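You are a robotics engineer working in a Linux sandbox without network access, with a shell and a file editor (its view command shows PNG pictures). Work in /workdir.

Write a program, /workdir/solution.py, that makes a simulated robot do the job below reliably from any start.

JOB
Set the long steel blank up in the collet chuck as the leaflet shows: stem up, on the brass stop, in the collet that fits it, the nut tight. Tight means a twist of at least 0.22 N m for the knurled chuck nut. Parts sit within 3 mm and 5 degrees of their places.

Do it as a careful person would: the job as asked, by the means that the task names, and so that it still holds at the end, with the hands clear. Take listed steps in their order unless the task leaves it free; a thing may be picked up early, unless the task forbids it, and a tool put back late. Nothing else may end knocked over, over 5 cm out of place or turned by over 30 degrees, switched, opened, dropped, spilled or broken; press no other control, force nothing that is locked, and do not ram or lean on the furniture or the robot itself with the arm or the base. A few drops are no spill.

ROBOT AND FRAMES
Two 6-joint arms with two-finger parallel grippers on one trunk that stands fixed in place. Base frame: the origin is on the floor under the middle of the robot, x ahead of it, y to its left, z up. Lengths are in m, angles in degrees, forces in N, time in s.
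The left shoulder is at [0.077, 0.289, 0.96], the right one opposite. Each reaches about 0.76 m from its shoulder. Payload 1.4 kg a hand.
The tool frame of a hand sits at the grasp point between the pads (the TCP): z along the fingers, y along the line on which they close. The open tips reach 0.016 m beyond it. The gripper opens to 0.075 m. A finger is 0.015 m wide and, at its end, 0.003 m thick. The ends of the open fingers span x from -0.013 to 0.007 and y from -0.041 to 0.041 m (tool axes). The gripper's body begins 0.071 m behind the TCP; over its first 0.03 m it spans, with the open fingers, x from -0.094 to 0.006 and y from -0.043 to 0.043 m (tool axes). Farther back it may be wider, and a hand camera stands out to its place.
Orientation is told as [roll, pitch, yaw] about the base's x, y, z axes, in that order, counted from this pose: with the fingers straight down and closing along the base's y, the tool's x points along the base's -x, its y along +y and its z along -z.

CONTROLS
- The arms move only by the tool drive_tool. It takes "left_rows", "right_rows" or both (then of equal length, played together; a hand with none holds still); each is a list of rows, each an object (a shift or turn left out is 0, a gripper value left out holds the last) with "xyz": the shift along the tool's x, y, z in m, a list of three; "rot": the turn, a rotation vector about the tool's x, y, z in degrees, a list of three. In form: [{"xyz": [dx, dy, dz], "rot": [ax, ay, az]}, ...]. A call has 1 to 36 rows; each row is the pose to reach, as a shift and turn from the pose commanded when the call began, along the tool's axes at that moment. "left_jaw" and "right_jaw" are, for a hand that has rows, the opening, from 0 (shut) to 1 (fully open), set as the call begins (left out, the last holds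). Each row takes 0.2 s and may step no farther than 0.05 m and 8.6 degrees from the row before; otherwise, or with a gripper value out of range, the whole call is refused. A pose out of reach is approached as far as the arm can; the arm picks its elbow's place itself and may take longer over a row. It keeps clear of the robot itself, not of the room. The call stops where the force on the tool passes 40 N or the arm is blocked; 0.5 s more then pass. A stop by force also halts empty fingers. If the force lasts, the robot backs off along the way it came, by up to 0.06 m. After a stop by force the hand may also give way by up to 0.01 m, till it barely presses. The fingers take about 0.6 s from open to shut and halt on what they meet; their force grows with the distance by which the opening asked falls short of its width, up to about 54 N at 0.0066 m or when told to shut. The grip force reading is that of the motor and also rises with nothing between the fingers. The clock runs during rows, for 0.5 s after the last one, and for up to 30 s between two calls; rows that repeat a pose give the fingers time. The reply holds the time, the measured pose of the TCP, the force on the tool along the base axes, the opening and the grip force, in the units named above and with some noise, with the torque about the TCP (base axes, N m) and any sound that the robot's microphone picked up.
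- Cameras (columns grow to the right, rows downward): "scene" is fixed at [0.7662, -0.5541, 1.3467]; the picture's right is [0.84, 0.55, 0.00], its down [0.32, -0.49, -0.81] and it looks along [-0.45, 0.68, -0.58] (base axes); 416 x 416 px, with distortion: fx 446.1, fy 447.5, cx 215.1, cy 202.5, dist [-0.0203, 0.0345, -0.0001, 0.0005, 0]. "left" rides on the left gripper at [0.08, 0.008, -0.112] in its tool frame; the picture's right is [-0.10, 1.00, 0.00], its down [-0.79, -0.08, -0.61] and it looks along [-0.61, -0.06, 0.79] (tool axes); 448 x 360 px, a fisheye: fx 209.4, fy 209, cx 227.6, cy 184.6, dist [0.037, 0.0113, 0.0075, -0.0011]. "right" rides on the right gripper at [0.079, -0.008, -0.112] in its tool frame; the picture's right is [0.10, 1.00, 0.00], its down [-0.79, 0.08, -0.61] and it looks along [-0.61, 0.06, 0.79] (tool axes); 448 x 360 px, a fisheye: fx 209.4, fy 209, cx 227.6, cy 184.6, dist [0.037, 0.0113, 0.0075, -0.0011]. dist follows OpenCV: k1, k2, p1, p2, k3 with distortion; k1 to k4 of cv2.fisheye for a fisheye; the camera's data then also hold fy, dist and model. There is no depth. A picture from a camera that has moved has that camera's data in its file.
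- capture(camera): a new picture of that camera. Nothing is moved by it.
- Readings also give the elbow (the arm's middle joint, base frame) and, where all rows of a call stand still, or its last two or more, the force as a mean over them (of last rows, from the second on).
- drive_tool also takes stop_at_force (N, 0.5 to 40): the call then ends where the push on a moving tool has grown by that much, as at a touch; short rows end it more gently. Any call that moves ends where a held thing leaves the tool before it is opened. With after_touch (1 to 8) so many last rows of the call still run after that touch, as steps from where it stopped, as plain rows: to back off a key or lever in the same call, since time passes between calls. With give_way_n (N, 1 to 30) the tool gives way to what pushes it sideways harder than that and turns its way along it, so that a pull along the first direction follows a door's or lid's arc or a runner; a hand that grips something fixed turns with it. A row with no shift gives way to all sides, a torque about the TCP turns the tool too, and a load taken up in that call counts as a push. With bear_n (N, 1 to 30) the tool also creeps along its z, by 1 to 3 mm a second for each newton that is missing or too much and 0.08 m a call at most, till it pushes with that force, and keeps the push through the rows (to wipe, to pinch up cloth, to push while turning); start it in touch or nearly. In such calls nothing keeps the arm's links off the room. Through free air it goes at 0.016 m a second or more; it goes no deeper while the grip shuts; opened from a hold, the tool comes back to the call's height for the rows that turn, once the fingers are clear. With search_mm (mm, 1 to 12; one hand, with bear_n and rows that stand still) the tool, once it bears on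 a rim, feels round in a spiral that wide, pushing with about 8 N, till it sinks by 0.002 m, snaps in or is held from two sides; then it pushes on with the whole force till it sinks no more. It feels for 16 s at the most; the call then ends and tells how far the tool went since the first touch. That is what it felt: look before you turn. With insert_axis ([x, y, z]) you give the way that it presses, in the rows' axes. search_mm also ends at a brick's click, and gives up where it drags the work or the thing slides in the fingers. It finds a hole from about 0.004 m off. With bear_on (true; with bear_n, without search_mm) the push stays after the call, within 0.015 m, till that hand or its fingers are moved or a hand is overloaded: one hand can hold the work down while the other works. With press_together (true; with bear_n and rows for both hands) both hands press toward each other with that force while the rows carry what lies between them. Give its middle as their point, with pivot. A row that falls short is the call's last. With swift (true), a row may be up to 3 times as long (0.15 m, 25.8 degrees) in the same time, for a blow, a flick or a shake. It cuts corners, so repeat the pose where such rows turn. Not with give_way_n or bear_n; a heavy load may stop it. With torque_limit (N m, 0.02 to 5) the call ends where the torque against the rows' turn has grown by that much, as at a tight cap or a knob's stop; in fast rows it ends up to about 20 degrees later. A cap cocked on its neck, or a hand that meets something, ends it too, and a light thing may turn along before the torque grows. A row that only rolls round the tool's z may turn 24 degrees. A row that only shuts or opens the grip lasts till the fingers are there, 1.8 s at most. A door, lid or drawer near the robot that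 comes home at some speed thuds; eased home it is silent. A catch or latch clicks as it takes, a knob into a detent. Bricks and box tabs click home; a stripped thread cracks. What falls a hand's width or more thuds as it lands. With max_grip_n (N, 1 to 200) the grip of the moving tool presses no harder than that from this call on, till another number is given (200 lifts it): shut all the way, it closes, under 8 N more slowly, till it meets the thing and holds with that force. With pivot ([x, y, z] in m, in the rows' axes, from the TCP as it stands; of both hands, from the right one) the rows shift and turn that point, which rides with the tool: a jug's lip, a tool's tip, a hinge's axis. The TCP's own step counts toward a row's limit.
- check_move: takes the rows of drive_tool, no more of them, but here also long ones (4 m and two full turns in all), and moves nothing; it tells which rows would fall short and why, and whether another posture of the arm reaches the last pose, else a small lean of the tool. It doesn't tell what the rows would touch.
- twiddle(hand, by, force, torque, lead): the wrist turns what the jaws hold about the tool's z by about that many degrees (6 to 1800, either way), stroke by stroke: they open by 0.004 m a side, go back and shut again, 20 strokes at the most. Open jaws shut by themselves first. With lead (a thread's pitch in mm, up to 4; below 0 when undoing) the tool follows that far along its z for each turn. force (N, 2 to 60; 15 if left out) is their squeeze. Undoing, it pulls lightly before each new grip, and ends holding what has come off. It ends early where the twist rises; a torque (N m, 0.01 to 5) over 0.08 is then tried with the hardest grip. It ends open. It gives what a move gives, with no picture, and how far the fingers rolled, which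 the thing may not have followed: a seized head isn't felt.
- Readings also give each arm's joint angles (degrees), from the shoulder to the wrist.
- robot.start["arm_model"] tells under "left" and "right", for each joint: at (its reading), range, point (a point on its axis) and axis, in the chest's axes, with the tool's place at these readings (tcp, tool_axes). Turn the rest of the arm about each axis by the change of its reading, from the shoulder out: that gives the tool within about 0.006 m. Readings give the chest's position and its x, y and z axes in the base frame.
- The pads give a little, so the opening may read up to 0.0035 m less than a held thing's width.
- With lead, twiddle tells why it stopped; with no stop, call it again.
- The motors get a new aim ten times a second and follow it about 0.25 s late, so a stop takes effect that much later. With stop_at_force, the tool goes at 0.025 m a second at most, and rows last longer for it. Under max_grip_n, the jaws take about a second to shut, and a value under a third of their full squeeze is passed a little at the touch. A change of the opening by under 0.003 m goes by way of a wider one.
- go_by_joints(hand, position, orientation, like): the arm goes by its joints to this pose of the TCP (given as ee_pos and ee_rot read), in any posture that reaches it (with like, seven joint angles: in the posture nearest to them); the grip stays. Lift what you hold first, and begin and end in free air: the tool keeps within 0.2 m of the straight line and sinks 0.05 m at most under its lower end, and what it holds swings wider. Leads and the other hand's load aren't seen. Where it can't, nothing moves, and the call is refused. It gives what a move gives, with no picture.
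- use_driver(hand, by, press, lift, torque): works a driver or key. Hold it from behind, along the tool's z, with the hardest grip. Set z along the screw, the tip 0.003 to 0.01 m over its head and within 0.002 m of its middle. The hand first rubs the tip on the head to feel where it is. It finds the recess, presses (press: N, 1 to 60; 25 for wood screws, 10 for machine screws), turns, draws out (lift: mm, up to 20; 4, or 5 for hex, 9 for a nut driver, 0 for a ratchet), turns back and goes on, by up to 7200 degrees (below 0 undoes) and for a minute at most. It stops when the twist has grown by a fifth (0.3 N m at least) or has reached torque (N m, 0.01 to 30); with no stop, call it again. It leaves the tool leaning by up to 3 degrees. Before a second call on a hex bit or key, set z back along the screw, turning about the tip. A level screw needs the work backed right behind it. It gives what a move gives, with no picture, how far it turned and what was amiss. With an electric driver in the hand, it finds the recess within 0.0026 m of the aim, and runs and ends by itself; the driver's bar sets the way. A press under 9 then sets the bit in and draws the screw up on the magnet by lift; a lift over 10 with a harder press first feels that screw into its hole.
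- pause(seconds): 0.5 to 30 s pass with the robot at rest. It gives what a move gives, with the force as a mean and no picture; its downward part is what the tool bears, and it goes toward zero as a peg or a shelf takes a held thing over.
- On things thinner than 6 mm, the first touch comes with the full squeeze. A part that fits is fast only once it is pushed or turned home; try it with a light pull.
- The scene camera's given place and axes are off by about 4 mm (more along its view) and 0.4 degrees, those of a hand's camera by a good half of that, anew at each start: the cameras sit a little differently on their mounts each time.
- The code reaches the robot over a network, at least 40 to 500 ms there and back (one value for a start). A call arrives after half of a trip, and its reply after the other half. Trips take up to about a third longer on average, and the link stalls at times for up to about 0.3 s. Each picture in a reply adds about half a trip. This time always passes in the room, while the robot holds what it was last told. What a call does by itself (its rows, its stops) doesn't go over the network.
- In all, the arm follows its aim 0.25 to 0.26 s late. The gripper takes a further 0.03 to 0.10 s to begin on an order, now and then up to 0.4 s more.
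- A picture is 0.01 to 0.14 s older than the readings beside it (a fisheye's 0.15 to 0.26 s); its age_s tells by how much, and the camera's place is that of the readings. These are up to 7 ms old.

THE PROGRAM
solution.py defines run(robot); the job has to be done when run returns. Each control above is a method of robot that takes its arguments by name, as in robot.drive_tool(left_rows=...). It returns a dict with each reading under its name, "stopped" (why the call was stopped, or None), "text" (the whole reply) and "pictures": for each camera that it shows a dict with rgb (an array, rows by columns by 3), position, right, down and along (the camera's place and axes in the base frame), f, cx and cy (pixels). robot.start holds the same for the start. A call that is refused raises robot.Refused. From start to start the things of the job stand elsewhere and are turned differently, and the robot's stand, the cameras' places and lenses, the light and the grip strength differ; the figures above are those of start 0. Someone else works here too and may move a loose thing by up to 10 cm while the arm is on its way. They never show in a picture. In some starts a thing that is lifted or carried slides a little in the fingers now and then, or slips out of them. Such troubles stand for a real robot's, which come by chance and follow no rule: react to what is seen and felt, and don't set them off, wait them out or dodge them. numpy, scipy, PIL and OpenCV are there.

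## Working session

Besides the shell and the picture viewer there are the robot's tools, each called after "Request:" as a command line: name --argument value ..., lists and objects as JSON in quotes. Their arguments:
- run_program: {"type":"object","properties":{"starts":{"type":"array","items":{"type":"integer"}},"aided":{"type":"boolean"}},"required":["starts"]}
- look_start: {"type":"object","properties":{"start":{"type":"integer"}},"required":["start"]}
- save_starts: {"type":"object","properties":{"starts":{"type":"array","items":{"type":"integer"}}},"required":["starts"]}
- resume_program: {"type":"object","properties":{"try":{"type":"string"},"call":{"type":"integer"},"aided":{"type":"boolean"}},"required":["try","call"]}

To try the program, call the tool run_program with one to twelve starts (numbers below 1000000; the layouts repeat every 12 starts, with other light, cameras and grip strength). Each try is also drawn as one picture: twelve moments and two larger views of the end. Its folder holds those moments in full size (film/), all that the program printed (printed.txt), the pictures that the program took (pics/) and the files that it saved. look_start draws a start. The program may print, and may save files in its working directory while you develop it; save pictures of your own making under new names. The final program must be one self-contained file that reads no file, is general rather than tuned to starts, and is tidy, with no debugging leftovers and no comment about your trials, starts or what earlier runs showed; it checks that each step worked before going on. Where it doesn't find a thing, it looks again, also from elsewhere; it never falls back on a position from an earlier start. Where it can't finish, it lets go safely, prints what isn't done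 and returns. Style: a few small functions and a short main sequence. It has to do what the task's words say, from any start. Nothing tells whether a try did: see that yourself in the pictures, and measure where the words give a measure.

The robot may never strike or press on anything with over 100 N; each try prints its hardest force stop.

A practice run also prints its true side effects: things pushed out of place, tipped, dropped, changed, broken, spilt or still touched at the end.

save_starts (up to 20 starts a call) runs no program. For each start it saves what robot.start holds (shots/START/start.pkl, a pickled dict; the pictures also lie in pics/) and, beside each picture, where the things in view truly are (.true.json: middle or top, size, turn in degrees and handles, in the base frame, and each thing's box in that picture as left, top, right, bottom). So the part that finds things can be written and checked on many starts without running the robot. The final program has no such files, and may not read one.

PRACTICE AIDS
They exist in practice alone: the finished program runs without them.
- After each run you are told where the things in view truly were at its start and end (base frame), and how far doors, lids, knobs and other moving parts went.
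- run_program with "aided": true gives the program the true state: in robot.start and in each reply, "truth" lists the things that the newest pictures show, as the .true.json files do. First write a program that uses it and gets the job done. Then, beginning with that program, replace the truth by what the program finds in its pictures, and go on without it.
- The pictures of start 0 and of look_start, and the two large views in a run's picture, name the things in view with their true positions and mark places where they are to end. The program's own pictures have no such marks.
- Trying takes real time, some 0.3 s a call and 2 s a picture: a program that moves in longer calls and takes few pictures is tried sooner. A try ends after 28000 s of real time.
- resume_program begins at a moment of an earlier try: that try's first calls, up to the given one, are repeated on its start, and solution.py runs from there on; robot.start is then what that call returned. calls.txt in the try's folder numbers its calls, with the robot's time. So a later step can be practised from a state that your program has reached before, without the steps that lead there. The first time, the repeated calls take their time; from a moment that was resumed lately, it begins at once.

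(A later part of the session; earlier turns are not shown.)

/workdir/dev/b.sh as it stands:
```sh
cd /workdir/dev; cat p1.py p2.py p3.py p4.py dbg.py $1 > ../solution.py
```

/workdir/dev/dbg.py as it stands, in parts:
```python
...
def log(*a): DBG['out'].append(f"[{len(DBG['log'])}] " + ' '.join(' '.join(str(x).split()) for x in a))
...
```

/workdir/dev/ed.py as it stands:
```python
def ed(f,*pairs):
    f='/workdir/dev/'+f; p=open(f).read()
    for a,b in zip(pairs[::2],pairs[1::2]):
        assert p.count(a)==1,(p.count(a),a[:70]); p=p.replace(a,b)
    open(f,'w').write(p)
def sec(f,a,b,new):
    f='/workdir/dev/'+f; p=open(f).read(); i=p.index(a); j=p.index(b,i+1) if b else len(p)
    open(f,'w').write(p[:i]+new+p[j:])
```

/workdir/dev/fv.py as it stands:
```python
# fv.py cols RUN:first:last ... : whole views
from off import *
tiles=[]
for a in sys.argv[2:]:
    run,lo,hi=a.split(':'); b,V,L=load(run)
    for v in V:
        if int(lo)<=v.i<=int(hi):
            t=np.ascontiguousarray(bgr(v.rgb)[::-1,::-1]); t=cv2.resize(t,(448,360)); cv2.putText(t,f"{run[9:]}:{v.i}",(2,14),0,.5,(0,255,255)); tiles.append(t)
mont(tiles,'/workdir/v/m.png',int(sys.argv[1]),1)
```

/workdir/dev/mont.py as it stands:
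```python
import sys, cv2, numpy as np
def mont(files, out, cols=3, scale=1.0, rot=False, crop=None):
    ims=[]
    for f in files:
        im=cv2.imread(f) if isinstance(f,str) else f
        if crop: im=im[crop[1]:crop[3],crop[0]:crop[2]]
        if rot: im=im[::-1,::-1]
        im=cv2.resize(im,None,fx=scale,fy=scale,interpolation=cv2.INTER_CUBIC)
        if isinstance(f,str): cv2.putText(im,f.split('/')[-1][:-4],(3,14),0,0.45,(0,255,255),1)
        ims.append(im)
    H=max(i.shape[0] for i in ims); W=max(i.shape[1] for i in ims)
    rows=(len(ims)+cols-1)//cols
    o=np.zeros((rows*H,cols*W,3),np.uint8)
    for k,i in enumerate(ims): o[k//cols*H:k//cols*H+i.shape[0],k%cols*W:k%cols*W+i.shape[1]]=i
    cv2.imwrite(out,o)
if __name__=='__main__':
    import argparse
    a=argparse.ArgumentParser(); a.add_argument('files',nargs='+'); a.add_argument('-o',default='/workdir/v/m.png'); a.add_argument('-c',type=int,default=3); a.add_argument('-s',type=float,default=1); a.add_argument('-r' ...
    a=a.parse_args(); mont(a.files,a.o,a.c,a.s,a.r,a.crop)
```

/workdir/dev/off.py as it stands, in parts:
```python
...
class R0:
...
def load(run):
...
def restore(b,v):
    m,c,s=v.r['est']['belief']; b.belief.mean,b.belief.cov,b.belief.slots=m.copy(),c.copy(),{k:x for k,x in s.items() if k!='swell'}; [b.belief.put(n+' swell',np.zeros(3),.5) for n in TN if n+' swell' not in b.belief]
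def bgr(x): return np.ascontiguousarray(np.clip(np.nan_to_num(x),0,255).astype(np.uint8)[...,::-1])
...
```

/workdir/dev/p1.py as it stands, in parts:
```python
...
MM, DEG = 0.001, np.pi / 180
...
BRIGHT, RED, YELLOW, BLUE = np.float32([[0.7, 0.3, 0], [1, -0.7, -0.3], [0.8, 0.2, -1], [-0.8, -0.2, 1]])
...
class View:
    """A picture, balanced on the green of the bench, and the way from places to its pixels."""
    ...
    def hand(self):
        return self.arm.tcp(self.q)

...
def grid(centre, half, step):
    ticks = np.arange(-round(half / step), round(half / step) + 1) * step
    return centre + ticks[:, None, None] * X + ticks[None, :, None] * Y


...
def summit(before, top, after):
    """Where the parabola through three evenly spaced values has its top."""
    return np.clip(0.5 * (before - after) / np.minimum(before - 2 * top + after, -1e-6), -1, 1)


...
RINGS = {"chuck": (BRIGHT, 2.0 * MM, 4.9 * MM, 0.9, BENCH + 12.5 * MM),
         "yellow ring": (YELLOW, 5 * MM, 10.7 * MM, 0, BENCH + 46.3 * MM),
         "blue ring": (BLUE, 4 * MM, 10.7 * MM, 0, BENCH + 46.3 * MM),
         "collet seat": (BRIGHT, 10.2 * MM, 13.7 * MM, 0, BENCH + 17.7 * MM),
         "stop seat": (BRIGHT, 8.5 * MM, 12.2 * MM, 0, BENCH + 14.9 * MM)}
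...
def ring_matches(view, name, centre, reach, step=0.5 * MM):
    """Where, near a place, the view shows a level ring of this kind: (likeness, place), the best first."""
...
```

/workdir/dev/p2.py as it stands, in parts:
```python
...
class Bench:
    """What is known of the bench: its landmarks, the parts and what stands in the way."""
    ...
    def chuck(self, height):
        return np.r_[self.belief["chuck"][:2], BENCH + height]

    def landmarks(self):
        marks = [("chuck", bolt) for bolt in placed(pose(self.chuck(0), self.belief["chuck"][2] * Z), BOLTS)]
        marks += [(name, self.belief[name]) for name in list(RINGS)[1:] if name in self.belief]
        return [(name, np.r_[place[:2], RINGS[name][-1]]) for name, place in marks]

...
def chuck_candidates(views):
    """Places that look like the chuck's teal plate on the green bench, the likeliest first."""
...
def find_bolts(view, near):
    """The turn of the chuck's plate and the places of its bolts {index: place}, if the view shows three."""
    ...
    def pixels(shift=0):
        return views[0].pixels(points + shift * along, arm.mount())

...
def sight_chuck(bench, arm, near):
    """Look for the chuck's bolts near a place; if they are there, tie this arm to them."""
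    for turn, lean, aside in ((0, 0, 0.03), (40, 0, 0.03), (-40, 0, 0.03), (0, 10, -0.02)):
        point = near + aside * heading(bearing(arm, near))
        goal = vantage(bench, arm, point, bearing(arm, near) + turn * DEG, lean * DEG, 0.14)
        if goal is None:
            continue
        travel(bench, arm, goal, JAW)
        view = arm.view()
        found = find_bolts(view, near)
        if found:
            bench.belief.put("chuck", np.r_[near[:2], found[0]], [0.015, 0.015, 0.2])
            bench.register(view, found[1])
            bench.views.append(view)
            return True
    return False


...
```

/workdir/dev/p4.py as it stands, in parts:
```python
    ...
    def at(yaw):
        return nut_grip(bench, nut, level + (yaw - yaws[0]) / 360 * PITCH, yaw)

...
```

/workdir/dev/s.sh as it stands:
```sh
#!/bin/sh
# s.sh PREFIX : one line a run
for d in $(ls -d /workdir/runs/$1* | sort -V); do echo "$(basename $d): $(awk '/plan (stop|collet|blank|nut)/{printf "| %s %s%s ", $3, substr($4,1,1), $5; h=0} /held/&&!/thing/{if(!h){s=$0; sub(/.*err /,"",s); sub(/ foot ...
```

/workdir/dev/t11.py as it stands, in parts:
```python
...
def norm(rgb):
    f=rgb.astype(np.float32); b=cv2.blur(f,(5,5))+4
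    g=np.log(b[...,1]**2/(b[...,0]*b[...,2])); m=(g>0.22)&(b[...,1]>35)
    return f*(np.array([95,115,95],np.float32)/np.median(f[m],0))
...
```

Request:
run_program --starts '[69,70,71,72,73,74,75,76,77,78,79,80]' --aided true

```text
start 69: the program ran to its end; ended at 672 s after 335 calls; force stops 0; side effects: none; picture: runs/032_start69/film.png
truly, at the start (base frame, m): depth stop middle [0.494, 0.047, 0.735], turned -75.0 degrees; red-ringed collet middle [0.395, 0.13, 0.738], turned 58.0 degrees; long steel blank middle [0.587, 0.039, 0.772], turned -43.0 degrees; knurled chuck nut middle [0.685, -0.032, 0.733], turned 93.0 degrees; yellow-ringed collet middle [0.276, 0.117, 0.748], turned -45.0 degrees; blue-ringed collet middle [0.364, 0.204, 0.748], turned -45.0 degrees; collet board middle [0.32, 0.161, 0.729], turned -45.0 degrees; collet chuck leaflet middle [0.598, 0.213, 0.867], turned -44.0 degrees; chuck parts board middle [0.542, -0.01, 0.732], turned -43.0 degrees; round nozzle middle [0.574, -0.185, 0.746], turned -45.0 degrees; coolant valve fitting middle [0.634, -0.125, 0.759], turned -45.0 degrees; two-way branch middle [0.625, -0.236, 0.752], turned -45.0 degrees; hose board middle [0.631, -0.179, 0.73], turned -45.0 degrees; short hose piece middle [0.689, -0.173, 0.751], turned -45.0 degrees
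truly, at the end (base frame, m): red-ringed collet middle [0.395, 0.009, 0.788], turned 126.0 degrees; long steel blank middle [0.396, 0.009, 0.812], turned -51.0 degrees; knurled chuck nut middle [0.395, 0.009, 0.797], turned 91.0 degrees; blue-ringed collet middle [0.364, 0.204, 0.748], turned -45.0 degrees; collet board middle [0.32, 0.161, 0.729], turned -45.0 degrees; yellow-ringed collet middle [0.276, 0.117, 0.748], turned -45.0 degrees
the collet slipped out of the fingers
the collet slipped out of the fingers
The nut went down by 5.5 mm and bore 0.55 N m.

start 70: the program ran to its end; ended at 462 s after 266 calls; force stops 0; side effects: none; picture: runs/032_start70/film.png
truly, at the start (base frame, m): depth stop middle [0.43, 0.167, 0.735], turned -132.0 degrees; red-ringed collet middle [0.479, 0.205, 0.738], turned -130.0 degrees; long steel blank middle [0.563, 0.055, 0.772], turned -25.0 degrees; knurled chuck nut middle [0.679, -0.024, 0.733], turned -113.0 degrees; blue-ringed collet middle [0.364, 0.204, 0.748], turned -45.0 degrees; yellow-ringed collet middle [0.277, 0.117, 0.748], turned -45.0 degrees; collet board middle [0.32, 0.16, 0.729], turned -45.0 degrees; collet chuck leaflet middle [0.601, 0.215, 0.867], turned -45.0 degrees; chuck parts board middle [0.535, -0.004, 0.732], turned -25.0 degrees; round nozzle middle [0.574, -0.185, 0.746], turned -45.0 degrees; two-way branch middle [0.625, -0.236, 0.752], turned -45.0 degrees
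truly, at the end (base frame, m): red-ringed collet middle [0.395, 0.009, 0.788], turned -148.0 degrees; long steel blank middle [0.395, 0.009, 0.812], turned -42.0 degrees; knurled chuck nut middle [0.395, 0.009, 0.796], turned 177.0 degrees; blue-ringed collet middle [0.364, 0.204, 0.748], turned -45.0 degrees; yellow-ringed collet middle [0.277, 0.117, 0.748], turned -45.0 degrees; collet board middle [0.32, 0.16, 0.729], turned -45.0 degrees
The nut went down by 5.9 mm and bore 0.47 N m.

start 71: the program ran to its end; ended at 451 s after 262 calls; force stops 0; side effects: none; picture: runs/032_start71/film.png
truly, at the start (base frame, m): depth stop middle [0.487, 0.136, 0.735], turned -63.0 degrees; red-ringed collet middle [0.561, 0.156, 0.738], turned -172.0 degrees; long steel blank middle [0.654, -0.087, 0.772], turned -84.0 degrees; knurled chuck nut middle [0.604, 0.038, 0.733], turned -17.0 degrees; yellow-ringed collet middle [0.478, 0.237, 0.748], turned -90.0 degrees; round nozzle middle [0.475, -0.187, 0.746], turned -90.0 degrees; two-way branch middle [0.475, -0.259, 0.752], turned -90.0 degrees; collet board middle [0.54, 0.237, 0.729], turned -90.0 degrees; coolant valve fitting middle [0.56, -0.187, 0.759], turned -90.0 degrees; hose board middle [0.52, -0.223, 0.73], turned -90.0 degrees; blue-ringed collet middle [0.602, 0.237, 0.748], turned -90.0 degrees; chuck parts board middle [0.588, -0.094, 0.732], turned -84.0 degrees; short hose piece middle [0.565, -0.259, 0.751], turned -90.0 degrees
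truly, at the end (base frame, m): long steel blank middle [0.486, 0.077, 0.812], turned -71.0 degrees; knurled chuck nut middle [0.486, 0.077, 0.796], turned -94.0 degrees; two-way branch middle [0.475, -0.259, 0.752], turned -90.0 degrees; yellow-ringed collet middle [0.478, 0.237, 0.748], turned -90.0 degrees; round nozzle middle [0.475, -0.187, 0.746], turned -90.0 degrees
The nut went down by 4.3 mm and bore 0.46 N m.

start 72: the program ran to its end; ended at 586 s after 341 calls; force stops 0; side effects: none; picture: runs/032_start72/film.png
truly, at the start (base frame, m): depth stop middle [0.583, -0.093, 0.735], turned 144.0 degrees; red-ringed collet middle [0.455, 0.123, 0.738], turned -141.0 degrees; long steel blank middle [0.579, -0.004, 0.772], turned -38.0 degrees; knurled chuck nut middle [0.489, 0.046, 0.733], turned 11.0 degrees; yellow-ringed collet middle [0.277, 0.117, 0.748], turned -45.0 degrees; blue-ringed collet middle [0.364, 0.204, 0.748], turned -45.0 degrees; collet board middle [0.32, 0.16, 0.729], turned -45.0 degrees; chuck parts board middle [0.538, -0.055, 0.732], turned -38.0 degrees; collet chuck leaflet middle [0.606, 0.169, 0.867], turned -42.0 degrees; round nozzle middle [0.574, -0.185, 0.746], turned -45.0 degrees; coolant valve fitting middle [0.634, -0.125, 0.759], turned -45.0 degrees; two-way branch middle [0.625, -0.236, 0.752], turned -45.0 degrees; hose board middle [0.631, -0.179, 0.73], turned -45.0 degrees; short hose piece middle [0.689, -0.173, 0.751], turned -45.0 degrees
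truly, at the end (base frame, m): long steel blank middle [0.396, 0.009, 0.812], turned -31.0 degrees; knurled chuck nut middle [0.395, 0.009, 0.796], turned 105.0 degrees; blue-ringed collet middle [0.364, 0.204, 0.748], turned -45.0 degrees; yellow-ringed collet middle [0.277, 0.117, 0.748], turned -45.0 degrees; collet board middle [0.32, 0.16, 0.729], turned -45.0 degrees
the stop is not where it was
the nut slipped out of the fingers
The nut went down by 5.4 mm and bore 0.41 N m.

start 73: the program ran to its end; ended at 612 s after 295 calls; force stops 0; side effects: none; picture: runs/032_start73/film.png
truly, at the start (base frame, m): depth stop middle [0.46, 0.155, 0.735], turned 83.0 degrees; red-ringed collet middle [0.499, 0.024, 0.738], turned 103.0 degrees; long steel blank middle [0.602, -0.035, 0.772], turned -47.0 degrees; knurled chuck nut middle [0.577, 0.071, 0.733], turned -178.0 degrees; blue-ringed collet middle [0.364, 0.204, 0.748], turned -45.0 degrees; collet board middle [0.32, 0.161, 0.729], turned -45.0 degrees; yellow-ringed collet middle [0.276, 0.117, 0.748], turned -45.0 degrees; collet chuck leaflet middle [0.601, 0.215, 0.867], turned -45.0 degrees; chuck parts board middle [0.554, -0.081, 0.732], turned -47.0 degrees; round nozzle middle [0.574, -0.185, 0.746], turned -45.0 degrees; coolant valve fitting middle [0.634, -0.125, 0.759], turned -45.0 degrees; two-way branch middle [0.625, -0.236, 0.752], turned -45.0 degrees; hose board middle [0.631, -0.179, 0.73], turned -45.0 degrees; short hose piece middle [0.689, -0.173, 0.751], turned -45.0 degrees
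truly, at the end (base frame, m): red-ringed collet middle [0.395, 0.009, 0.788], turned 93.0 degrees; long steel blank middle [0.395, 0.009, 0.812], turned -27.0 degrees; knurled chuck nut middle [0.395, 0.009, 0.797], turned 151.0 degrees; blue-ringed collet middle [0.364, 0.204, 0.748], turned -45.0 degrees; yellow-ringed collet middle [0.276, 0.117, 0.748], turned -45.0 degrees; collet board middle [0.32, 0.161, 0.729], turned -45.0 degrees
the nut slipped out of the fingers
The nut went down by 4.7 mm and bore 0.56 N m.

start 74: the program ran to its end; ended at 533 s after 312 calls; force stops 0; side effects: none; picture: runs/032_start74/film.png
truly, at the start (base frame, m): depth stop middle [0.395, -0.088, 0.735], turned -100.0 degrees; red-ringed collet middle [0.499, -0.007, 0.738], turned -52.0 degrees; long steel blank middle [0.622, 0.001, 0.772], turned -41.0 degrees; knurled chuck nut middle [0.488, 0.143, 0.733], turned -172.0 degrees; yellow-ringed collet middle [0.277, 0.117, 0.748], turned -45.0 degrees; blue-ringed collet middle [0.364, 0.204, 0.748], turned -45.0 degrees; collet board middle [0.32, 0.16, 0.729], turned -45.0 degrees; round nozzle middle [0.574, -0.185, 0.746], turned -45.0 degrees; collet chuck leaflet middle [0.606, 0.218, 0.867], turned -46.0 degrees; chuck parts board middle [0.578, -0.049, 0.732], turned -41.0 degrees; coolant valve fitting middle [0.634, -0.125, 0.759], turned -45.0 degrees; two-way branch middle [0.625, -0.236, 0.752], turned -45.0 degrees; hose board middle [0.631, -0.179, 0.73], turned -45.0 degrees; short hose piece middle [0.689, -0.173, 0.751], turned -45.0 degrees
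truly, at the end (base frame, m): long steel blank middle [0.395, 0.009, 0.812], turned -45.0 degrees; knurled chuck nut middle [0.395, 0.009, 0.796], turned 147.0 degrees; blue-ringed collet middle [0.364, 0.204, 0.748], turned -45.0 degrees; yellow-ringed collet middle [0.277, 0.117, 0.748], turned -45.0 degrees; collet board middle [0.32, 0.16, 0.729], turned -45.0 degrees
the stop is not where it was
The nut went down by 4.9 mm and bore 0.39 N m.

start 75: the program ran to its end; ended at 492 s after 283 calls; force stops 0; side effects: none; picture: runs/032_start75/film.png
truly, at the start (base frame, m): depth stop middle [0.69, -0.039, 0.735], turned 109.0 degrees; red-ringed collet middle [0.408, 0.145, 0.738], turned -157.0 degrees; long steel blank middle [0.593, -0.019, 0.772], turned -45.0 degrees; knurled chuck nut middle [0.503, 0.086, 0.733], turned 49.0 degrees; blue-ringed collet middle [0.364, 0.204, 0.748], turned -45.0 degrees; yellow-ringed collet middle [0.277, 0.117, 0.748], turned -45.0 degrees; collet board middle [0.32, 0.16, 0.729], turned -45.0 degrees; collet chuck leaflet middle [0.608, 0.178, 0.867], turned -47.0 degrees; chuck parts board middle [0.547, -0.066, 0.732], turned -45.0 degrees
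truly, at the end (base frame, m): long steel blank middle [0.395, 0.009, 0.812], turned -54.0 degrees; knurled chuck nut middle [0.395, 0.009, 0.797], turned 13.0 degrees; blue-ringed collet middle [0.364, 0.204, 0.748], turned -45.0 degrees; collet board middle [0.32, 0.16, 0.729], turned -45.0 degrees; yellow-ringed collet middle [0.277, 0.117, 0.748], turned -45.0 degrees
the nut is not where it was
The nut went down by 3.8 mm and bore 0.47 N m.

start 76: the program ran to its end; ended at 141 s after 70 calls; force stops 0; side effects: none; picture: runs/032_start76/film.png
truly, at the start (base frame, m): depth stop middle [0.571, 0.103, 0.735], turned 8.0 degrees; red-ringed collet middle [0.568, 0.183, 0.738], turned 120.0 degrees; long steel blank middle [0.624, -0.027, 0.772], turned -106.0 degrees; knurled chuck nut middle [0.433, 0.183, 0.738], turned 116.0 degrees; yellow-ringed collet middle [0.478, 0.287, 0.748], turned -90.0 degrees; round nozzle middle [0.475, -0.137, 0.746], turned -90.0 degrees; two-way branch middle [0.475, -0.209, 0.752], turned -90.0 degrees; collet board middle [0.54, 0.287, 0.729], turned -90.0 degrees; blue-ringed collet middle [0.602, 0.287, 0.748], turned -90.0 degrees; hose board middle [0.52, -0.173, 0.73], turned -90.0 degrees; coolant valve fitting middle [0.56, -0.137, 0.759], turned -90.0 degrees; chuck parts board middle [0.561, -0.009, 0.732], turned -106.0 degrees; short hose piece middle [0.565, -0.209, 0.751], turned -90.0 degrees
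truly, at the end (base frame, m): depth stop middle [0.571, 0.103, 0.735], turned 8.0 degrees; red-ringed collet middle [0.568, 0.183, 0.738], turned 120.0 degrees; long steel blank middle [0.624, -0.027, 0.772], turned -106.0 degrees; knurled chuck nut middle [0.433, 0.183, 0.738], turned 116.0 degrees; yellow-ringed collet middle [0.478, 0.287, 0.748], turned -90.0 degrees; two-way branch middle [0.475, -0.209, 0.752], turned -90.0 degrees
Stopped, since the chuck was not found. Not done: the stop is not on the chuck, the collet is not on the chuck, the blank is not on the chuck, the nut is not on the chuck, the nut is not tight.

start 77: the program ran to its end; ended at 658 s after 329 calls; force stops 0; side effects: none; picture: runs/032_start77/film.png
truly, at the start (base frame, m): depth stop middle [0.447, -0.056, 0.735], turned -14.0 degrees; red-ringed collet middle [0.407, 0.113, 0.738], turned -1.0 degrees; long steel blank middle [0.575, -0.02, 0.772], turned -40.0 degrees; knurled chuck nut middle [0.469, 0.085, 0.733], turned 123.0 degrees; yellow-ringed collet middle [0.276, 0.117, 0.748], turned -45.0 degrees; blue-ringed collet middle [0.364, 0.204, 0.748], turned -45.0 degrees; collet board middle [0.32, 0.161, 0.729], turned -45.0 degrees; chuck parts board middle [0.532, -0.07, 0.732], turned -40.0 degrees; round nozzle middle [0.574, -0.185, 0.746], turned -45.0 degrees; collet chuck leaflet middle [0.623, 0.191, 0.867], turned -45.0 degrees; coolant valve fitting middle [0.634, -0.125, 0.759], turned -45.0 degrees; two-way branch middle [0.625, -0.236, 0.752], turned -45.0 degrees; hose board middle [0.631, -0.179, 0.73], turned -45.0 degrees; short hose piece middle [0.689, -0.173, 0.751], turned -45.0 degrees
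truly, at the end (base frame, m): long steel blank middle [0.395, 0.009, 0.812], turned -30.0 degrees; knurled chuck nut middle [0.395, 0.009, 0.797], turned 102.0 degrees; blue-ringed collet middle [0.364, 0.204, 0.748], turned -45.0 degrees; collet board middle [0.32, 0.161, 0.729], turned -45.0 degrees; yellow-ringed collet middle [0.276, 0.117, 0.748], turned -45.0 degrees
the collet slipped out of the fingers
The nut went down by 4.9 mm and bore 0.54 N m.

start 78: the program ran to its end; ended at 521 s after 291 calls; force stops 0; side effects: none; picture: runs/032_start78/film.png
truly, at the start (base frame, m): depth stop middle [0.423, 0.444, 0.735], turned 109.0 degrees; red-ringed collet middle [0.427, 0.238, 0.738], turned -17.0 degrees; long steel blank middle [0.573, 0.371, 0.772], turned -38.0 degrees; knurled chuck nut middle [0.266, 0.356, 0.733], turned -51.0 degrees; yellow-ringed collet middle [0.241, 0.435, 0.748], turned -45.0 degrees; blue-ringed collet middle [0.329, 0.522, 0.748], turned -45.0 degrees; collet board middle [0.285, 0.479, 0.729], turned -45.0 degrees; collet chuck leaflet middle [0.565, 0.533, 0.867], turned -45.0 degrees; chuck parts board middle [0.533, 0.318, 0.732], turned -38.0 degrees; round nozzle middle [0.539, 0.133, 0.746], turned -45.0 degrees; two-way branch middle [0.59, 0.082, 0.752], turned -45.0 degrees; hose board middle [0.596, 0.139, 0.73], turned -45.0 degrees; coolant valve fitting middle [0.599, 0.193, 0.759], turned -45.0 degrees
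truly, at the end (base frame, m): long steel blank middle [0.36, 0.327, 0.812], turned 36.0 degrees; knurled chuck nut middle [0.36, 0.327, 0.796], turned 105.0 degrees; yellow-ringed collet middle [0.241, 0.435, 0.748], turned -45.0 degrees; collet board middle [0.285, 0.479, 0.729], turned -45.0 degrees; blue-ringed collet middle [0.329, 0.522, 0.748], turned -45.0 degrees; collet chuck leaflet middle [0.565, 0.533, 0.867], turned -45.0 degrees; chuck parts board middle [0.533, 0.318, 0.732], turned -38.0 degrees
the stop slipped out of the fingers
the collet slipped out of the fingers
The nut went down by 4.0 mm and bore 0.47 N m.

start 79: the program ran to its end; ended at 490 s after 262 calls; force stops 0; side effects: none; picture: runs/032_start79/film.png
truly, at the start (base frame, m): depth stop middle [0.373, -0.068, 0.735], turned -21.0 degrees; red-ringed collet middle [0.425, 0.209, 0.738], turned -24.0 degrees; long steel blank middle [0.599, -0.009, 0.772], turned -50.0 degrees; knurled chuck nut middle [0.473, 0.155, 0.733], turned -70.0 degrees; blue-ringed collet middle [0.364, 0.204, 0.748], turned -45.0 degrees; yellow-ringed collet middle [0.277, 0.117, 0.748], turned -45.0 degrees; collet board middle [0.32, 0.16, 0.729], turned -45.0 degrees; collet chuck leaflet middle [0.609, 0.198, 0.867], turned -46.0 degrees; chuck parts board middle [0.548, -0.052, 0.732], turned -50.0 degrees; round nozzle middle [0.574, -0.185, 0.746], turned -45.0 degrees; coolant valve fitting middle [0.634, -0.125, 0.759], turned -45.0 degrees; two-way branch middle [0.625, -0.236, 0.752], turned -45.0 degrees; hose board middle [0.631, -0.179, 0.73], turned -45.0 degrees; short hose piece middle [0.689, -0.173, 0.751], turned -45.0 degrees
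truly, at the end (base frame, m): long steel blank middle [0.396, 0.009, 0.812], turned -40.0 degrees; knurled chuck nut middle [0.395, 0.009, 0.797], turned -94.0 degrees; blue-ringed collet middle [0.364, 0.204, 0.748], turned -45.0 degrees; collet board middle [0.32, 0.16, 0.729], turned -45.0 degrees; yellow-ringed collet middle [0.277, 0.117, 0.748], turned -45.0 degrees
The nut went down by 3.8 mm and bore 0.53 N m.

start 80: the program ran to its end; ended at 535 s after 300 calls; force stops 0; side effects: none; picture: runs/032_start80/film.png
truly, at the start (base frame, m): depth stop middle [0.338, 0.073, 0.735], turned 33.0 degrees; red-ringed collet middle [0.634, 0.027, 0.738], turned -115.0 degrees; long steel blank middle [0.563, -0.018, 0.772], turned -48.0 degrees; knurled chuck nut middle [0.506, 0.132, 0.733], turned 42.0 degrees; yellow-ringed collet middle [0.277, 0.117, 0.748], turned -45.0 degrees; blue-ringed collet middle [0.364, 0.204, 0.748], turned -45.0 degrees; collet board middle [0.32, 0.16, 0.729], turned -45.0 degrees; collet chuck leaflet middle [0.601, 0.215, 0.867], turned -45.0 degrees; chuck parts board middle [0.514, -0.062, 0.732], turned -48.0 degrees; round nozzle middle [0.574, -0.185, 0.746], turned -45.0 degrees; coolant valve fitting middle [0.634, -0.125, 0.759], turned -45.0 degrees; two-way branch middle [0.625, -0.236, 0.752], turned -45.0 degrees; hose board middle [0.631, -0.179, 0.73], turned -45.0 degrees
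truly, at the end (base frame, m): long steel blank middle [0.396, 0.009, 0.812], turned -47.0 degrees; knurled chuck nut middle [0.395, 0.009, 0.796], turned -84.0 degrees; blue-ringed collet middle [0.364, 0.204, 0.748], turned -45.0 degrees; collet board middle [0.32, 0.16, 0.729], turned -45.0 degrees; yellow-ringed collet middle [0.277, 0.117, 0.748], turned -45.0 degrees
the nut slipped out of the fingers
The nut went down by 4.3 mm and bore 0.41 N m.
```

```bash
cd /workdir/dev && cat ../runs/032_start76/out.txt | cut -c1-200 | head -30; python fv.py 4 032_start76:0:42; cat > t56.py <<'E'
from off import *
b,V,L=load('032_start76'); start=b.robot.start
b2=Bench(R0(start)); views=[View(start['pictures'][a.side],a) for a in b2.arms]
print(list(chuck_candidates(views+[V[0]])))
for v in V[1:]: print(v.i,v.name,v.hand()[:3,3],v.hand()[:3,2])
print([t for t in start['truth'] if 'nut' in t['name']])
E
python t56.py
```

```text
[70] cpu 2.987381383
[array([0.48, 0.12, 0.73]), array([ 0.48, -0.35,  0.73]), array([0.46, 0.21, 0.73]), array([0.7 , 0.14, 0.73])]
8 left [0.49 0.12 0.87] [ 0.16 -0.06 -0.98]
11 left [0.49 0.1  0.87] [ 0.17  0.05 -0.98]
14 left [0.5  0.13 0.87] [ 0.08 -0.15 -0.99]
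17 left [0.44 0.14 0.87] [ 0.16 -0.07 -0.99]
23 right [ 0.51 -0.35  0.87] [-0.  0. -1.]
26 right [ 0.51 -0.35  0.87] [-0.01  0.   -1.  ]
29 right [ 0.51 -0.35  0.87] [ 0.  0. -1.]
33 right [ 0.43 -0.34  0.87] [ 0.17 -0.02 -0.98]
39 left [0.49 0.2  0.87] [ 0. -0. -1.]
42 left [0.49 0.2  0.87] [-0.  0. -1.]
45 left [0.49 0.21 0.87] [ 0.  0. -1.]
49 left [0.42 0.22 0.87] [ 0.17 -0.04 -0.98]
55 left [0.64 0.16 0.84] [ 0.63 -0.15 -0.76]
59 left [0.64 0.12 0.84] [ 0.63  0.13 -0.77]
63 left [0.66 0.19 0.84] [ 0.51 -0.4  -0.76]
66 left [0.61 0.17 0.85] [ 0.48 -0.12 -0.87]
[{'name': 'knurled chuck nut', 'centre': [0.433, 0.183, 0.738], 'size': [0.042, 0.042, 0.026], 'yaw': 116.0, 'tilt': 16, 'foot_top_z': [0.718, 0.759]}]
```

View /workdir/v/m.png

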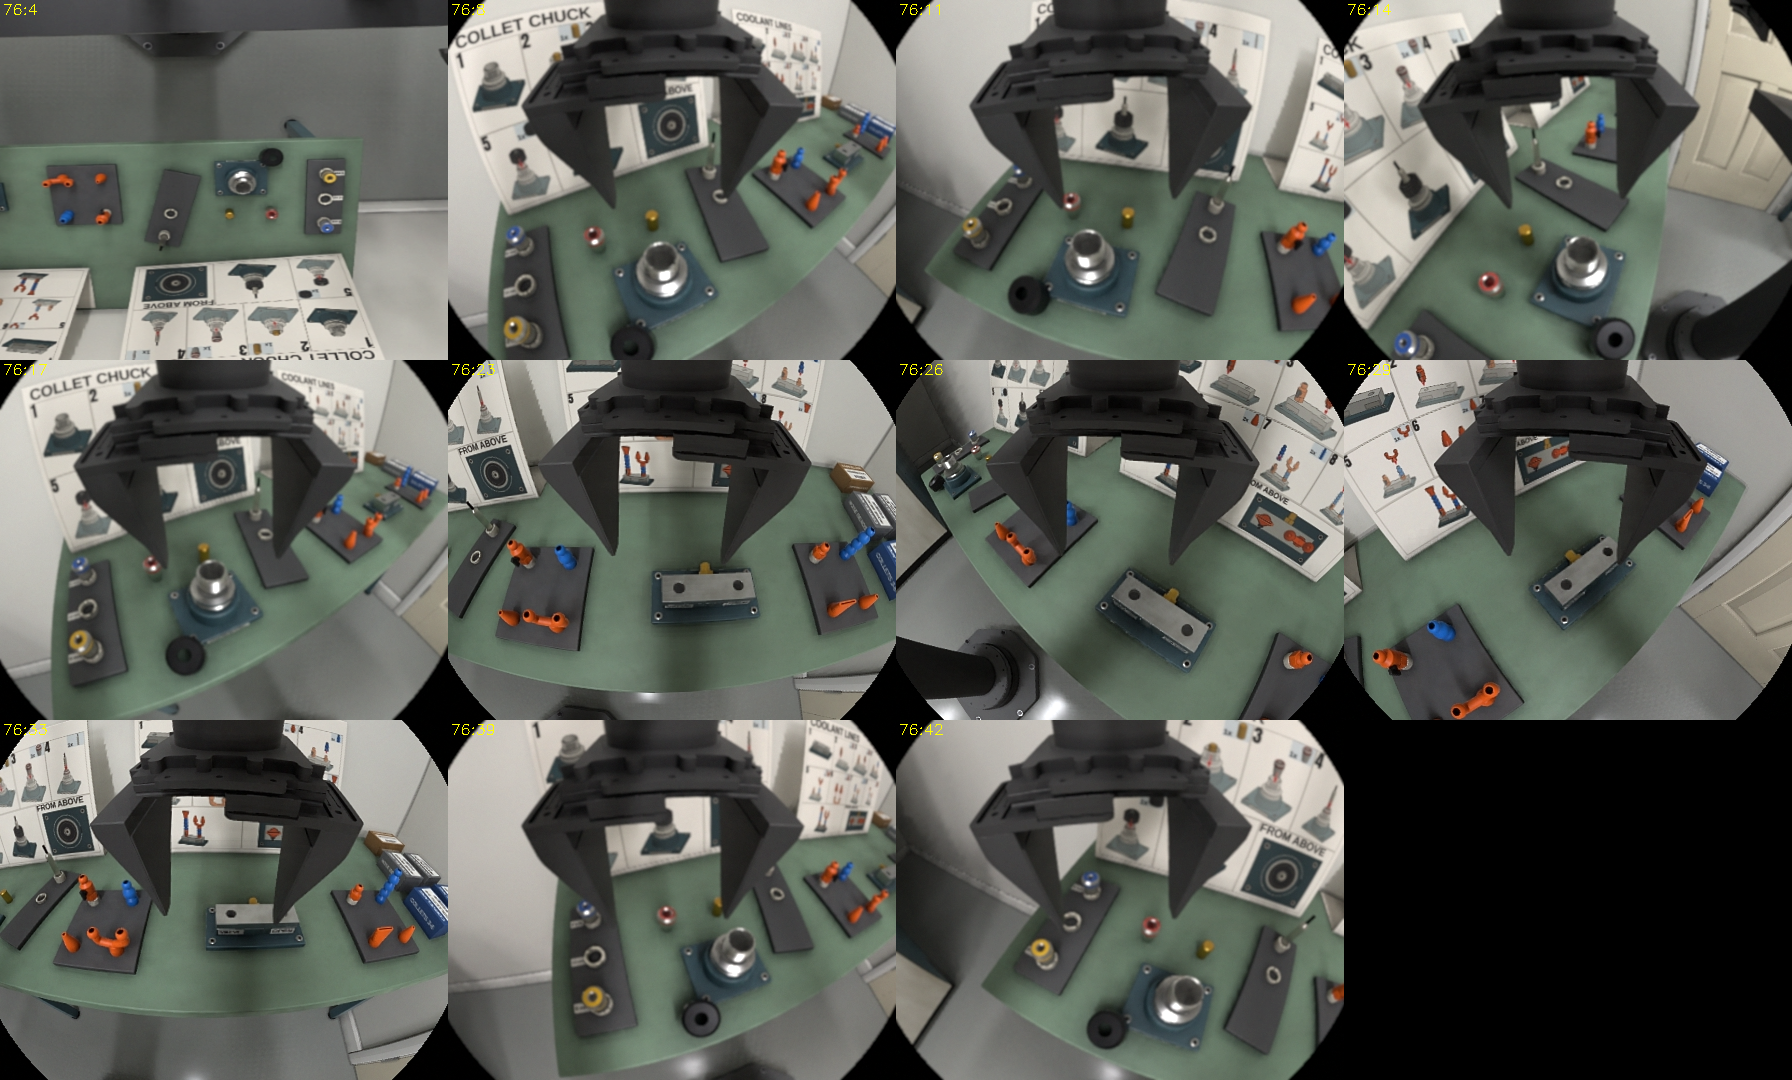

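```bash
cd /workdir/dev && cat > t56.py <<'E'
from off import *
b,V,L=load('032_start76'); start=b.robot.start
near=np.array([0.484,0.124,0.732]); tiles=[]
for v in V[1:5]+V[9:13]:
    f=ring_matches(v,'chuck',near,0.1,0.6*MM)
    print(v.i,len(f),[(round(float(l),2),(p[:2]*1000).round().tolist()) for l,p in f[:8]], find_bolts(v,near) is not None)
    P=grid(np.r_[near[:2],RINGS['chuck'][-1]],0.1,0.0005); t=bgr(v.at(v.pixels(P))*1.3)
    for l,p in f: cv2.circle(t,(int((p[1]-near[1]+.1)/.0005),int((p[0]-near[0]+.1)/.0005)),16,(0,255,255))
    tiles.append(t)
mont(tiles,'/workdir/v/m.png',4,1)
E
python t56.py
```

```text
8 3 [(0.64, [442.0, 96.0]), (0.62, [510.0, 176.0]), (0.61, [506.0, 95.0])] True
11 2 [(0.7, [506.0, 90.0]), (0.67, [442.0, 92.0])] False
14 1 [(0.67, [511.0, 177.0])] False
17 2 [(0.68, [508.0, 175.0]), (0.64, [440.0, 96.0])] False
39 1 [(0.62, [438.0, 91.0])] False
42 2 [(0.68, [438.0, 87.0]), (0.66, [507.0, 167.0])] False
45 0 [] False
49 0 [] False
```

View /workdir/v/m.png

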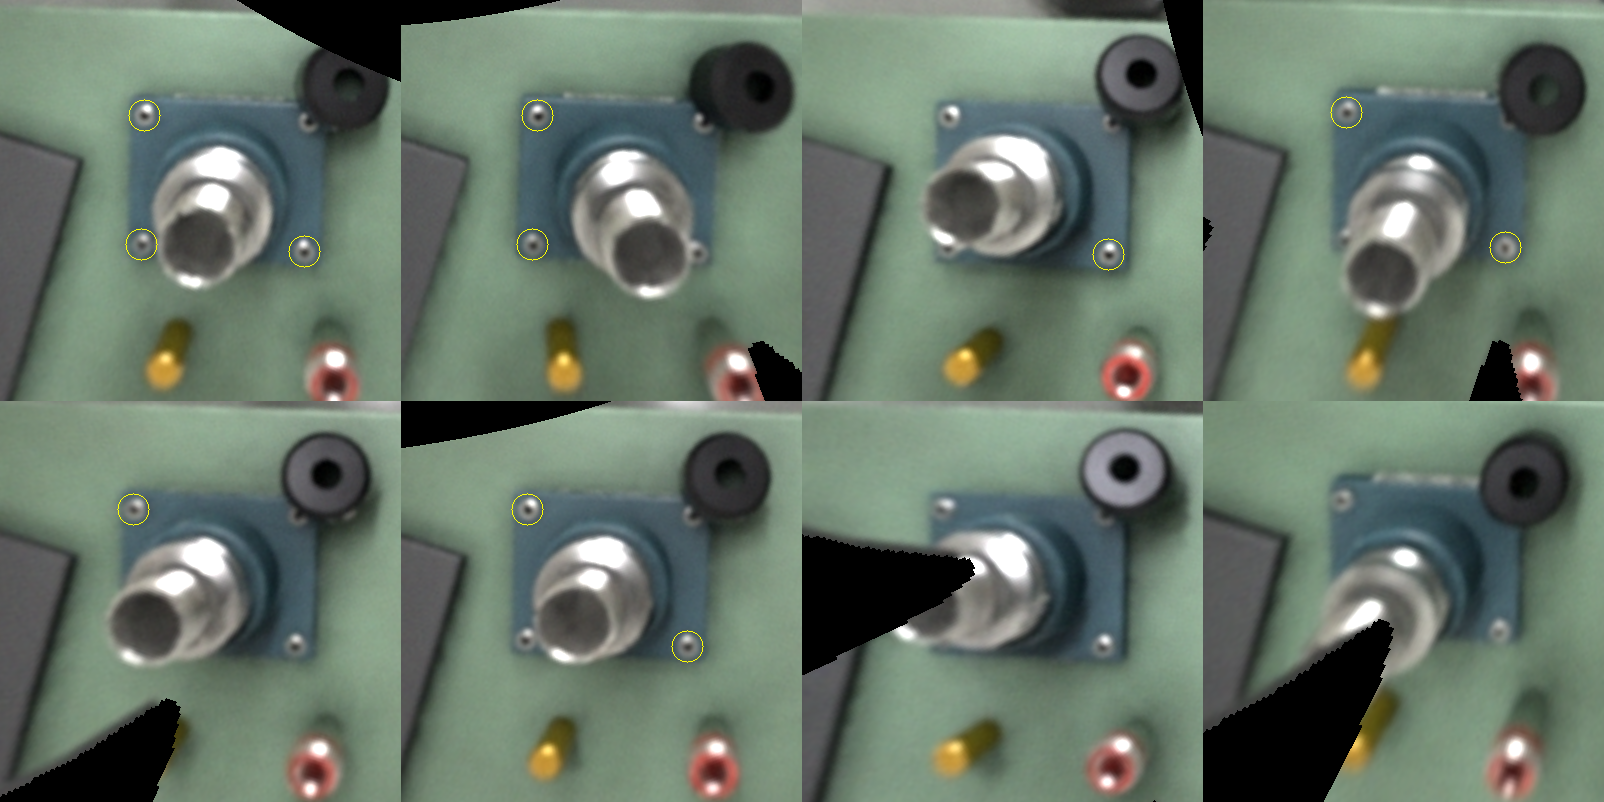

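```bash
cd /workdir/dev && cat > t57.py <<'E'
# collect flattened patches round the chuck for the survey views of many runs
from off import *
D=[]
runs=[os.path.basename(p) for a in ('032*','029*','028*','027*','023*','031*') for p in sorted(glob.glob('/workdir/runs/'+a))]
seen=set()
for run in runs:
    if run[4:] in seen or not os.path.exists(f'/workdir/runs/{run}/log.pkl'): continue
    seen.add(run[4:]); b,V,L=load(run)
    W=[v for v in V if 'est' in v.r]
    for v in W[:7]+W[7::6]:
        restore(b,v); cam=v.r['est']['hand']@v.r['est']['mount']
        P=grid(b.chuck(0.0125),0.075,0.0005); img=v.at(v.pixels(P,cam))
        D.append((run,v.i,v.name,np.float16(img),np.array([(p-P[0,0])[:2]/0.0005 for n,p in b.landmarks()[:4]]),cam[:3,3]-b.chuck(0.0125)))
pickle.dump(D,open('/tmp/bolts.pkl','wb')); print(len(D),len(seen))
E
timeout 570 python t57.py
```

```text
855 51
```

```bash
cd /workdir/dev && cat > t58.py <<'E'
from off import *
D=pickle.load(open('/tmp/bolts.pkl','rb'))
step=.5*MM
def likes(img,inner=2.0,outer=4.9,dark=.9,soft=.9,floor=20,clip=999,sharp=0,sig=1.5,margin=2.2):
    inner*=MM; outer*=MM
    radius = norm(grid(0, outer + 2.5 * MM, step), axis=2)
    disc = np.float32(radius <= outer + margin * MM)
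    ring = np.float32((1 + dark) * np.tanh((radius - inner) / (soft * MM)) - np.tanh((radius - outer) / (soft * MM)))
    ring = (ring - np.average(ring, weights=disc)) * disc
    patch=np.float32(np.log((np.clip(np.float32(img),0,clip)+floor)/(80+floor))@BRIGHT*(80+floor))
    hidden, patch = np.float32(np.isnan(patch)), np.nan_to_num(patch)
    if sharp: patch=patch+sharp*(patch-cv2.GaussianBlur(patch,(0,0),sig*2))
    fit, total, squares, hidden = (cv2.matchTemplate(a, b, cv2.TM_CCORR) for a, b in ((patch, ring), (patch, disc), (patch ** 2, disc), (hidden, disc)))
    like = fit / norm(ring) / np.sqrt(abs(squares - total ** 2 / disc.sum()) + 25 * disc.sum())
    return np.pad(like*(hidden<.5),len(disc)//2)
def ev(*variants,show=False):
    T={}; F=[]; E=[]
    for run,i,name,img,B,cam in D:
        like=np.max([likes(img,**v) for v in variants],0); rest=like.copy()
        for p in B:
            x,y=p.round().astype(int); w=like[x-4:x+5,y-4:y+5]; rest[x-6:x+7,y-6:y+7]=0
            T.setdefault(run,[]).append(w.max())
            if w.max()>.6:
                a,c=np.unravel_index(w.argmax(),w.shape); a+=x-4; c+=y-4
                E.append(norm(np.array([a+summit(*like[a-1:a+2,c]),c+summit(*like[a,c-1:c+2])])-p)*.5)
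        F.append(max(rest[x-16:x+17,y-16:y+17].max() for x,y in B.round().astype(int)))
    med={r:np.percentile(t,70) for r,t in T.items()}; det={r:np.mean(np.array(t)>.6) for r,t in T.items()}
    print(variants,'\n   p70 low',np.sort(list(med.values()))[[0,1,2,5,25,-1]],'det',np.sort(list(det.values()))[[0,1,2,5,25,-1]],'false',np.percentile(F,[50,90,99,100]),'err',np.percentile(E,[50,90,99]))
    if show: print(sorted((round(float(m),2),r) for r,m in med.items())[:8])
if __name__=='__main__':
    ev({},show=True); ev(dict(dark=.3,soft=1.3)); ev(dict(dark=.4,soft=1.1)); ev(dict(sharp=1)); ev(dict(sharp=2,sig=1)); ev(dict(clip=150)); ev(dict(clip=150,sharp=1));ev({},dict(dark=.2,soft=1.3))
E
timeout 570 python t58.py
```

```text
({},) 
   p70 low [0.72 0.75 0.77 0.79 0.86 0.9 ] det [0.43 0.51 0.54 0.59 0.72 0.83] false [0.3  0.35 0.42 0.53] err [0.26 0.49 0.91]
[(0.72, '029_start52'), (0.75, '029_start33'), (0.77, '031_start57'), (0.79, '028_start39'), (0.79, '029_start49'), (0.79, '029_start53'), (0.81, '031_start64'), (0.82, '029_start55')]
({'dark': 0.3, 'soft': 1.3},) 
   p70 low [0.72 0.75 0.75 0.77 0.8  0.85] det [0.43 0.48 0.51 0.58 0.72 0.83] false [0.32 0.41 0.49 0.61] err [0.28 0.53 1.11]
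({'dark': 0.4, 'soft': 1.1},) 
   p70 low [0.73 0.77 0.77 0.79 0.82 0.86] det [0.43 0.5  0.51 0.58 0.72 0.83] false [0.32 0.39 0.48 0.58] err [0.28 0.52 1.06]
({'sharp': 1},) 
   p70 low [0.79 0.82 0.83 0.84 0.88 0.91] det [0.43 0.52 0.57 0.62 0.75 0.85] false [0.32 0.37 0.44 0.59] err [0.27 0.51 1.26]
({'sharp': 2, 'sig': 1},) 
   p70 low [0.8  0.82 0.82 0.84 0.88 0.91] det [0.43 0.53 0.57 0.62 0.75 0.85] false [0.31 0.38 0.44 0.6 ] err [0.27 0.51 1.2 ]
({'clip': 150},) 
   p70 low [0.74 0.77 0.8  0.83 0.89 0.92] det [0.43 0.51 0.55 0.59 0.72 0.82] false [0.28 0.35 0.41 0.53] err [0.27 0.49 0.96]
({'clip': 150, 'sharp': 1},) 
   p70 low [0.81 0.83 0.84 0.86 0.9  0.93] det [0.43 0.53 0.57 0.62 0.75 0.85] false [0.3  0.37 0.44 0.59] err [0.28 0.51 1.27]
({}, {'dark': 0.2, 'soft': 1.3}) 
   p70 low [0.74 0.79 0.79 0.82 0.87 0.9 ] det [0.43 0.51 0.54 0.59 0.72 0.83] false [0.33 0.43 0.51 0.65] err [0.28 0.51 1.15]
```

```bash
cd /workdir/dev && python - <<'E'
from ed import *
ed('p1.py',
"""    hidden, patch = np.float32(np.isnan(patch)), np.nan_to_num(patch)
""","""    hidden, patch = np.float32(np.isnan(patch)), np.nan_to_num(patch)
    if dark:  # tone down glints, and bring out the middle that a soft lens blurs
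        patch = np.minimum(patch, 55)
        patch = 2.5 * patch - 1.5 * cv2.GaussianBlur(patch, (0, 0), 1.2 * MM / step)
""")
ed('p2.py',"((0, 0, 0.03), (40, 0, 0.03), (-40, 0, 0.03), (0, 10, -0.02)):","((0, 0, 0.03), (40, 0, 0.03), (-40, 0, 0.03), (20, 0, 0.05), (-20, 0, 0.05), (0, 10, -0.02)):")
E
sh b.sh; python t56.py; cat > t59.py <<'E'
from t58 import *
ev(dict(clip=153,sharp=1.5,sig=1.2))
E
python t59.py; sh s.sh 032
```

```text
8 4 [(0.73, [442.0, 96.0]), (0.7, [510.0, 176.0]), (0.69, [506.0, 95.0]), (0.62, [445.0, 178.0])] True
11 2 [(0.78, [506.0, 90.0]), (0.76, [442.0, 92.0])] False
14 2 [(0.75, [511.0, 177.0]), (0.64, [442.0, 97.0])] False
17 2 [(0.79, [508.0, 175.0]), (0.75, [440.0, 96.0])] False
39 2 [(0.7, [438.0, 91.0]), (0.64, [507.0, 172.0])] False
42 3 [(0.77, [438.0, 87.0]), (0.73, [507.0, 167.0]), (0.68, [503.0, 86.0])] True
45 0 [] False
49 1 [(0.66, [434.0, 93.0])] False
({'clip': 153, 'sharp': 1.5, 'sig': 1.2},) 
   p70 low [0.81 0.83 0.83 0.85 0.89 0.92] det [0.43 0.53 0.57 0.63 0.75 0.85] false [0.31 0.38 0.44 0.59] err [0.28 0.51 1.28]
032_start69: | stop l5 [-1.2 1.1 -0.1] tilt 0.8 0 | collet l0 ![90] LOST[91] | collet r-40 LOST[145] | collet r-45 [1. 0.3 1.8] tilt 0.5 2 | blank l30 SLID[223] [-1.4 2.7 0.1] tilt 0.4 1 | nut r50 [ 1.9 2.3 -1.2] tilt 0.8 1 
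032_start70: | stop l0 [-0.5 0.5 0.9] tilt 0.4 1 | collet l-20 [-0.2 0.8 1.9] tilt 0.9 1 | blank l20 [-1.1 1.3 0.1] tilt 0.4 0 | nut r50 SLID[183] [ 0.2 1.2 -1.6] tilt 1.6 3 ![190] BLOCK[190] 
032_start71: | stop l5 [1.8 0.6 0. ] tilt 0.8 1 | collet l10 [1.5 1. 0.5] tilt 0.7 1 | blank r35 [ 0.9 -0.8 0.3] tilt 0.3 0 | nut l30 [ 2.8 -0.2 -0. ] tilt 0.3 0 
032_start72: | stop r30 LOST[68] | stop r40 [ 0.3 -0.8 0.9] tilt 0.3 1 | collet l5 [-0.8 0.6 0.8] tilt 0.6 1 | blank r30 [-0.5 -1.4 1.5] tilt 0.2 1 | nut l10 ![202] LOST[203] | nut l10 [0.2 0.3 0.1] tilt 0.5 0 
032_start73: | stop l5 [-0.4 1. -1.5] tilt 0.6 1 | collet l15 [-0.4 1.6 -0.8] tilt 0.1 0 | blank r35 [-0.7 0.4 0.5] tilt 0.5 1 | nut l25 ![175] LOST[176] | nut r45 [ 1.6 2.1 -0.5] tilt 0.4 1 
032_start74: | stop r0 LOST[66] | stop r0 [ 0.8 -0.7 0.7] tilt 0.3 1 | collet r0 [ 0.8 -1.1 1.2] tilt 0.4 1 | blank r40 SLID[168] [-1. -2. 1.2] tilt 0.3 1 ![175] BLOCK[175] ![188] BLOCK[188] | nut l0 [ 1.1 1. -2. ] tilt 1.7 1 SLID[230] 
032_start75: | stop r50 SLID[80] [-0.6 -0.1 1. ] tilt 0.3 1 | collet l0 [-0.8 1.2 0.7] tilt 0.8 0 | blank l35 [-0.9 0.7 -0. ] tilt 0.5 1 ![151] BLOCK[151] | nut l0 LOST[170] | nut l15 [-0.3 0. -0.8] tilt 0.5 0 
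032_start76: 
032_start77: | stop r0 SLID[80] [ 0.2 -0.6 4. ] tilt 1.2 0 | collet l0 ![109] LOST[110] | collet l90 | collet r-35 [0.1 1.4 2.2] tilt 1.0 1 | blank r25 SLID[212] [0.6 0.5 0.2] tilt 0.3 1 | nut l0 [-0. 1.3 1.3] tilt 0.7 1 
032_start78: | stop l0 ![45] LOST[46] | stop l-55 [ 0.9 2.3 -0.7] tilt 0.3 1 | collet l0 ![107] LOST[108] | collet l0 [0.8 1. 0.5] tilt 0.2 0 | blank l0 [0.9 1.1 0.3] tilt 0.2 0 | nut l0 [ 1.6 0.8 -1.3] tilt 1.3 1 
032_start79: | stop l0 [-0.6 -0.3 -1.3] tilt 0.7 1 | collet l0 [-0.5 -0.3 0.1] tilt 0.5 2 | blank r35 [-0.3 -1.3 0.4] tilt 0.4 1 ![145] BLOCK[145] | nut l0 [ 0.9 -0.4 -0.4] tilt 0.6 1 
032_start80: | stop r0 [ 0.6 1.2 -0.8] tilt 0.3 0 | collet l40 [-0.1 0.7 -0.2] tilt 0.6 1 | blank r25 [-0.3 -0.3 1.2] tilt 0.1 0 | nut l0 ![180] LOST[181] | nut l0 [0.5 1.3 0.4] tilt 1.1 0 
```

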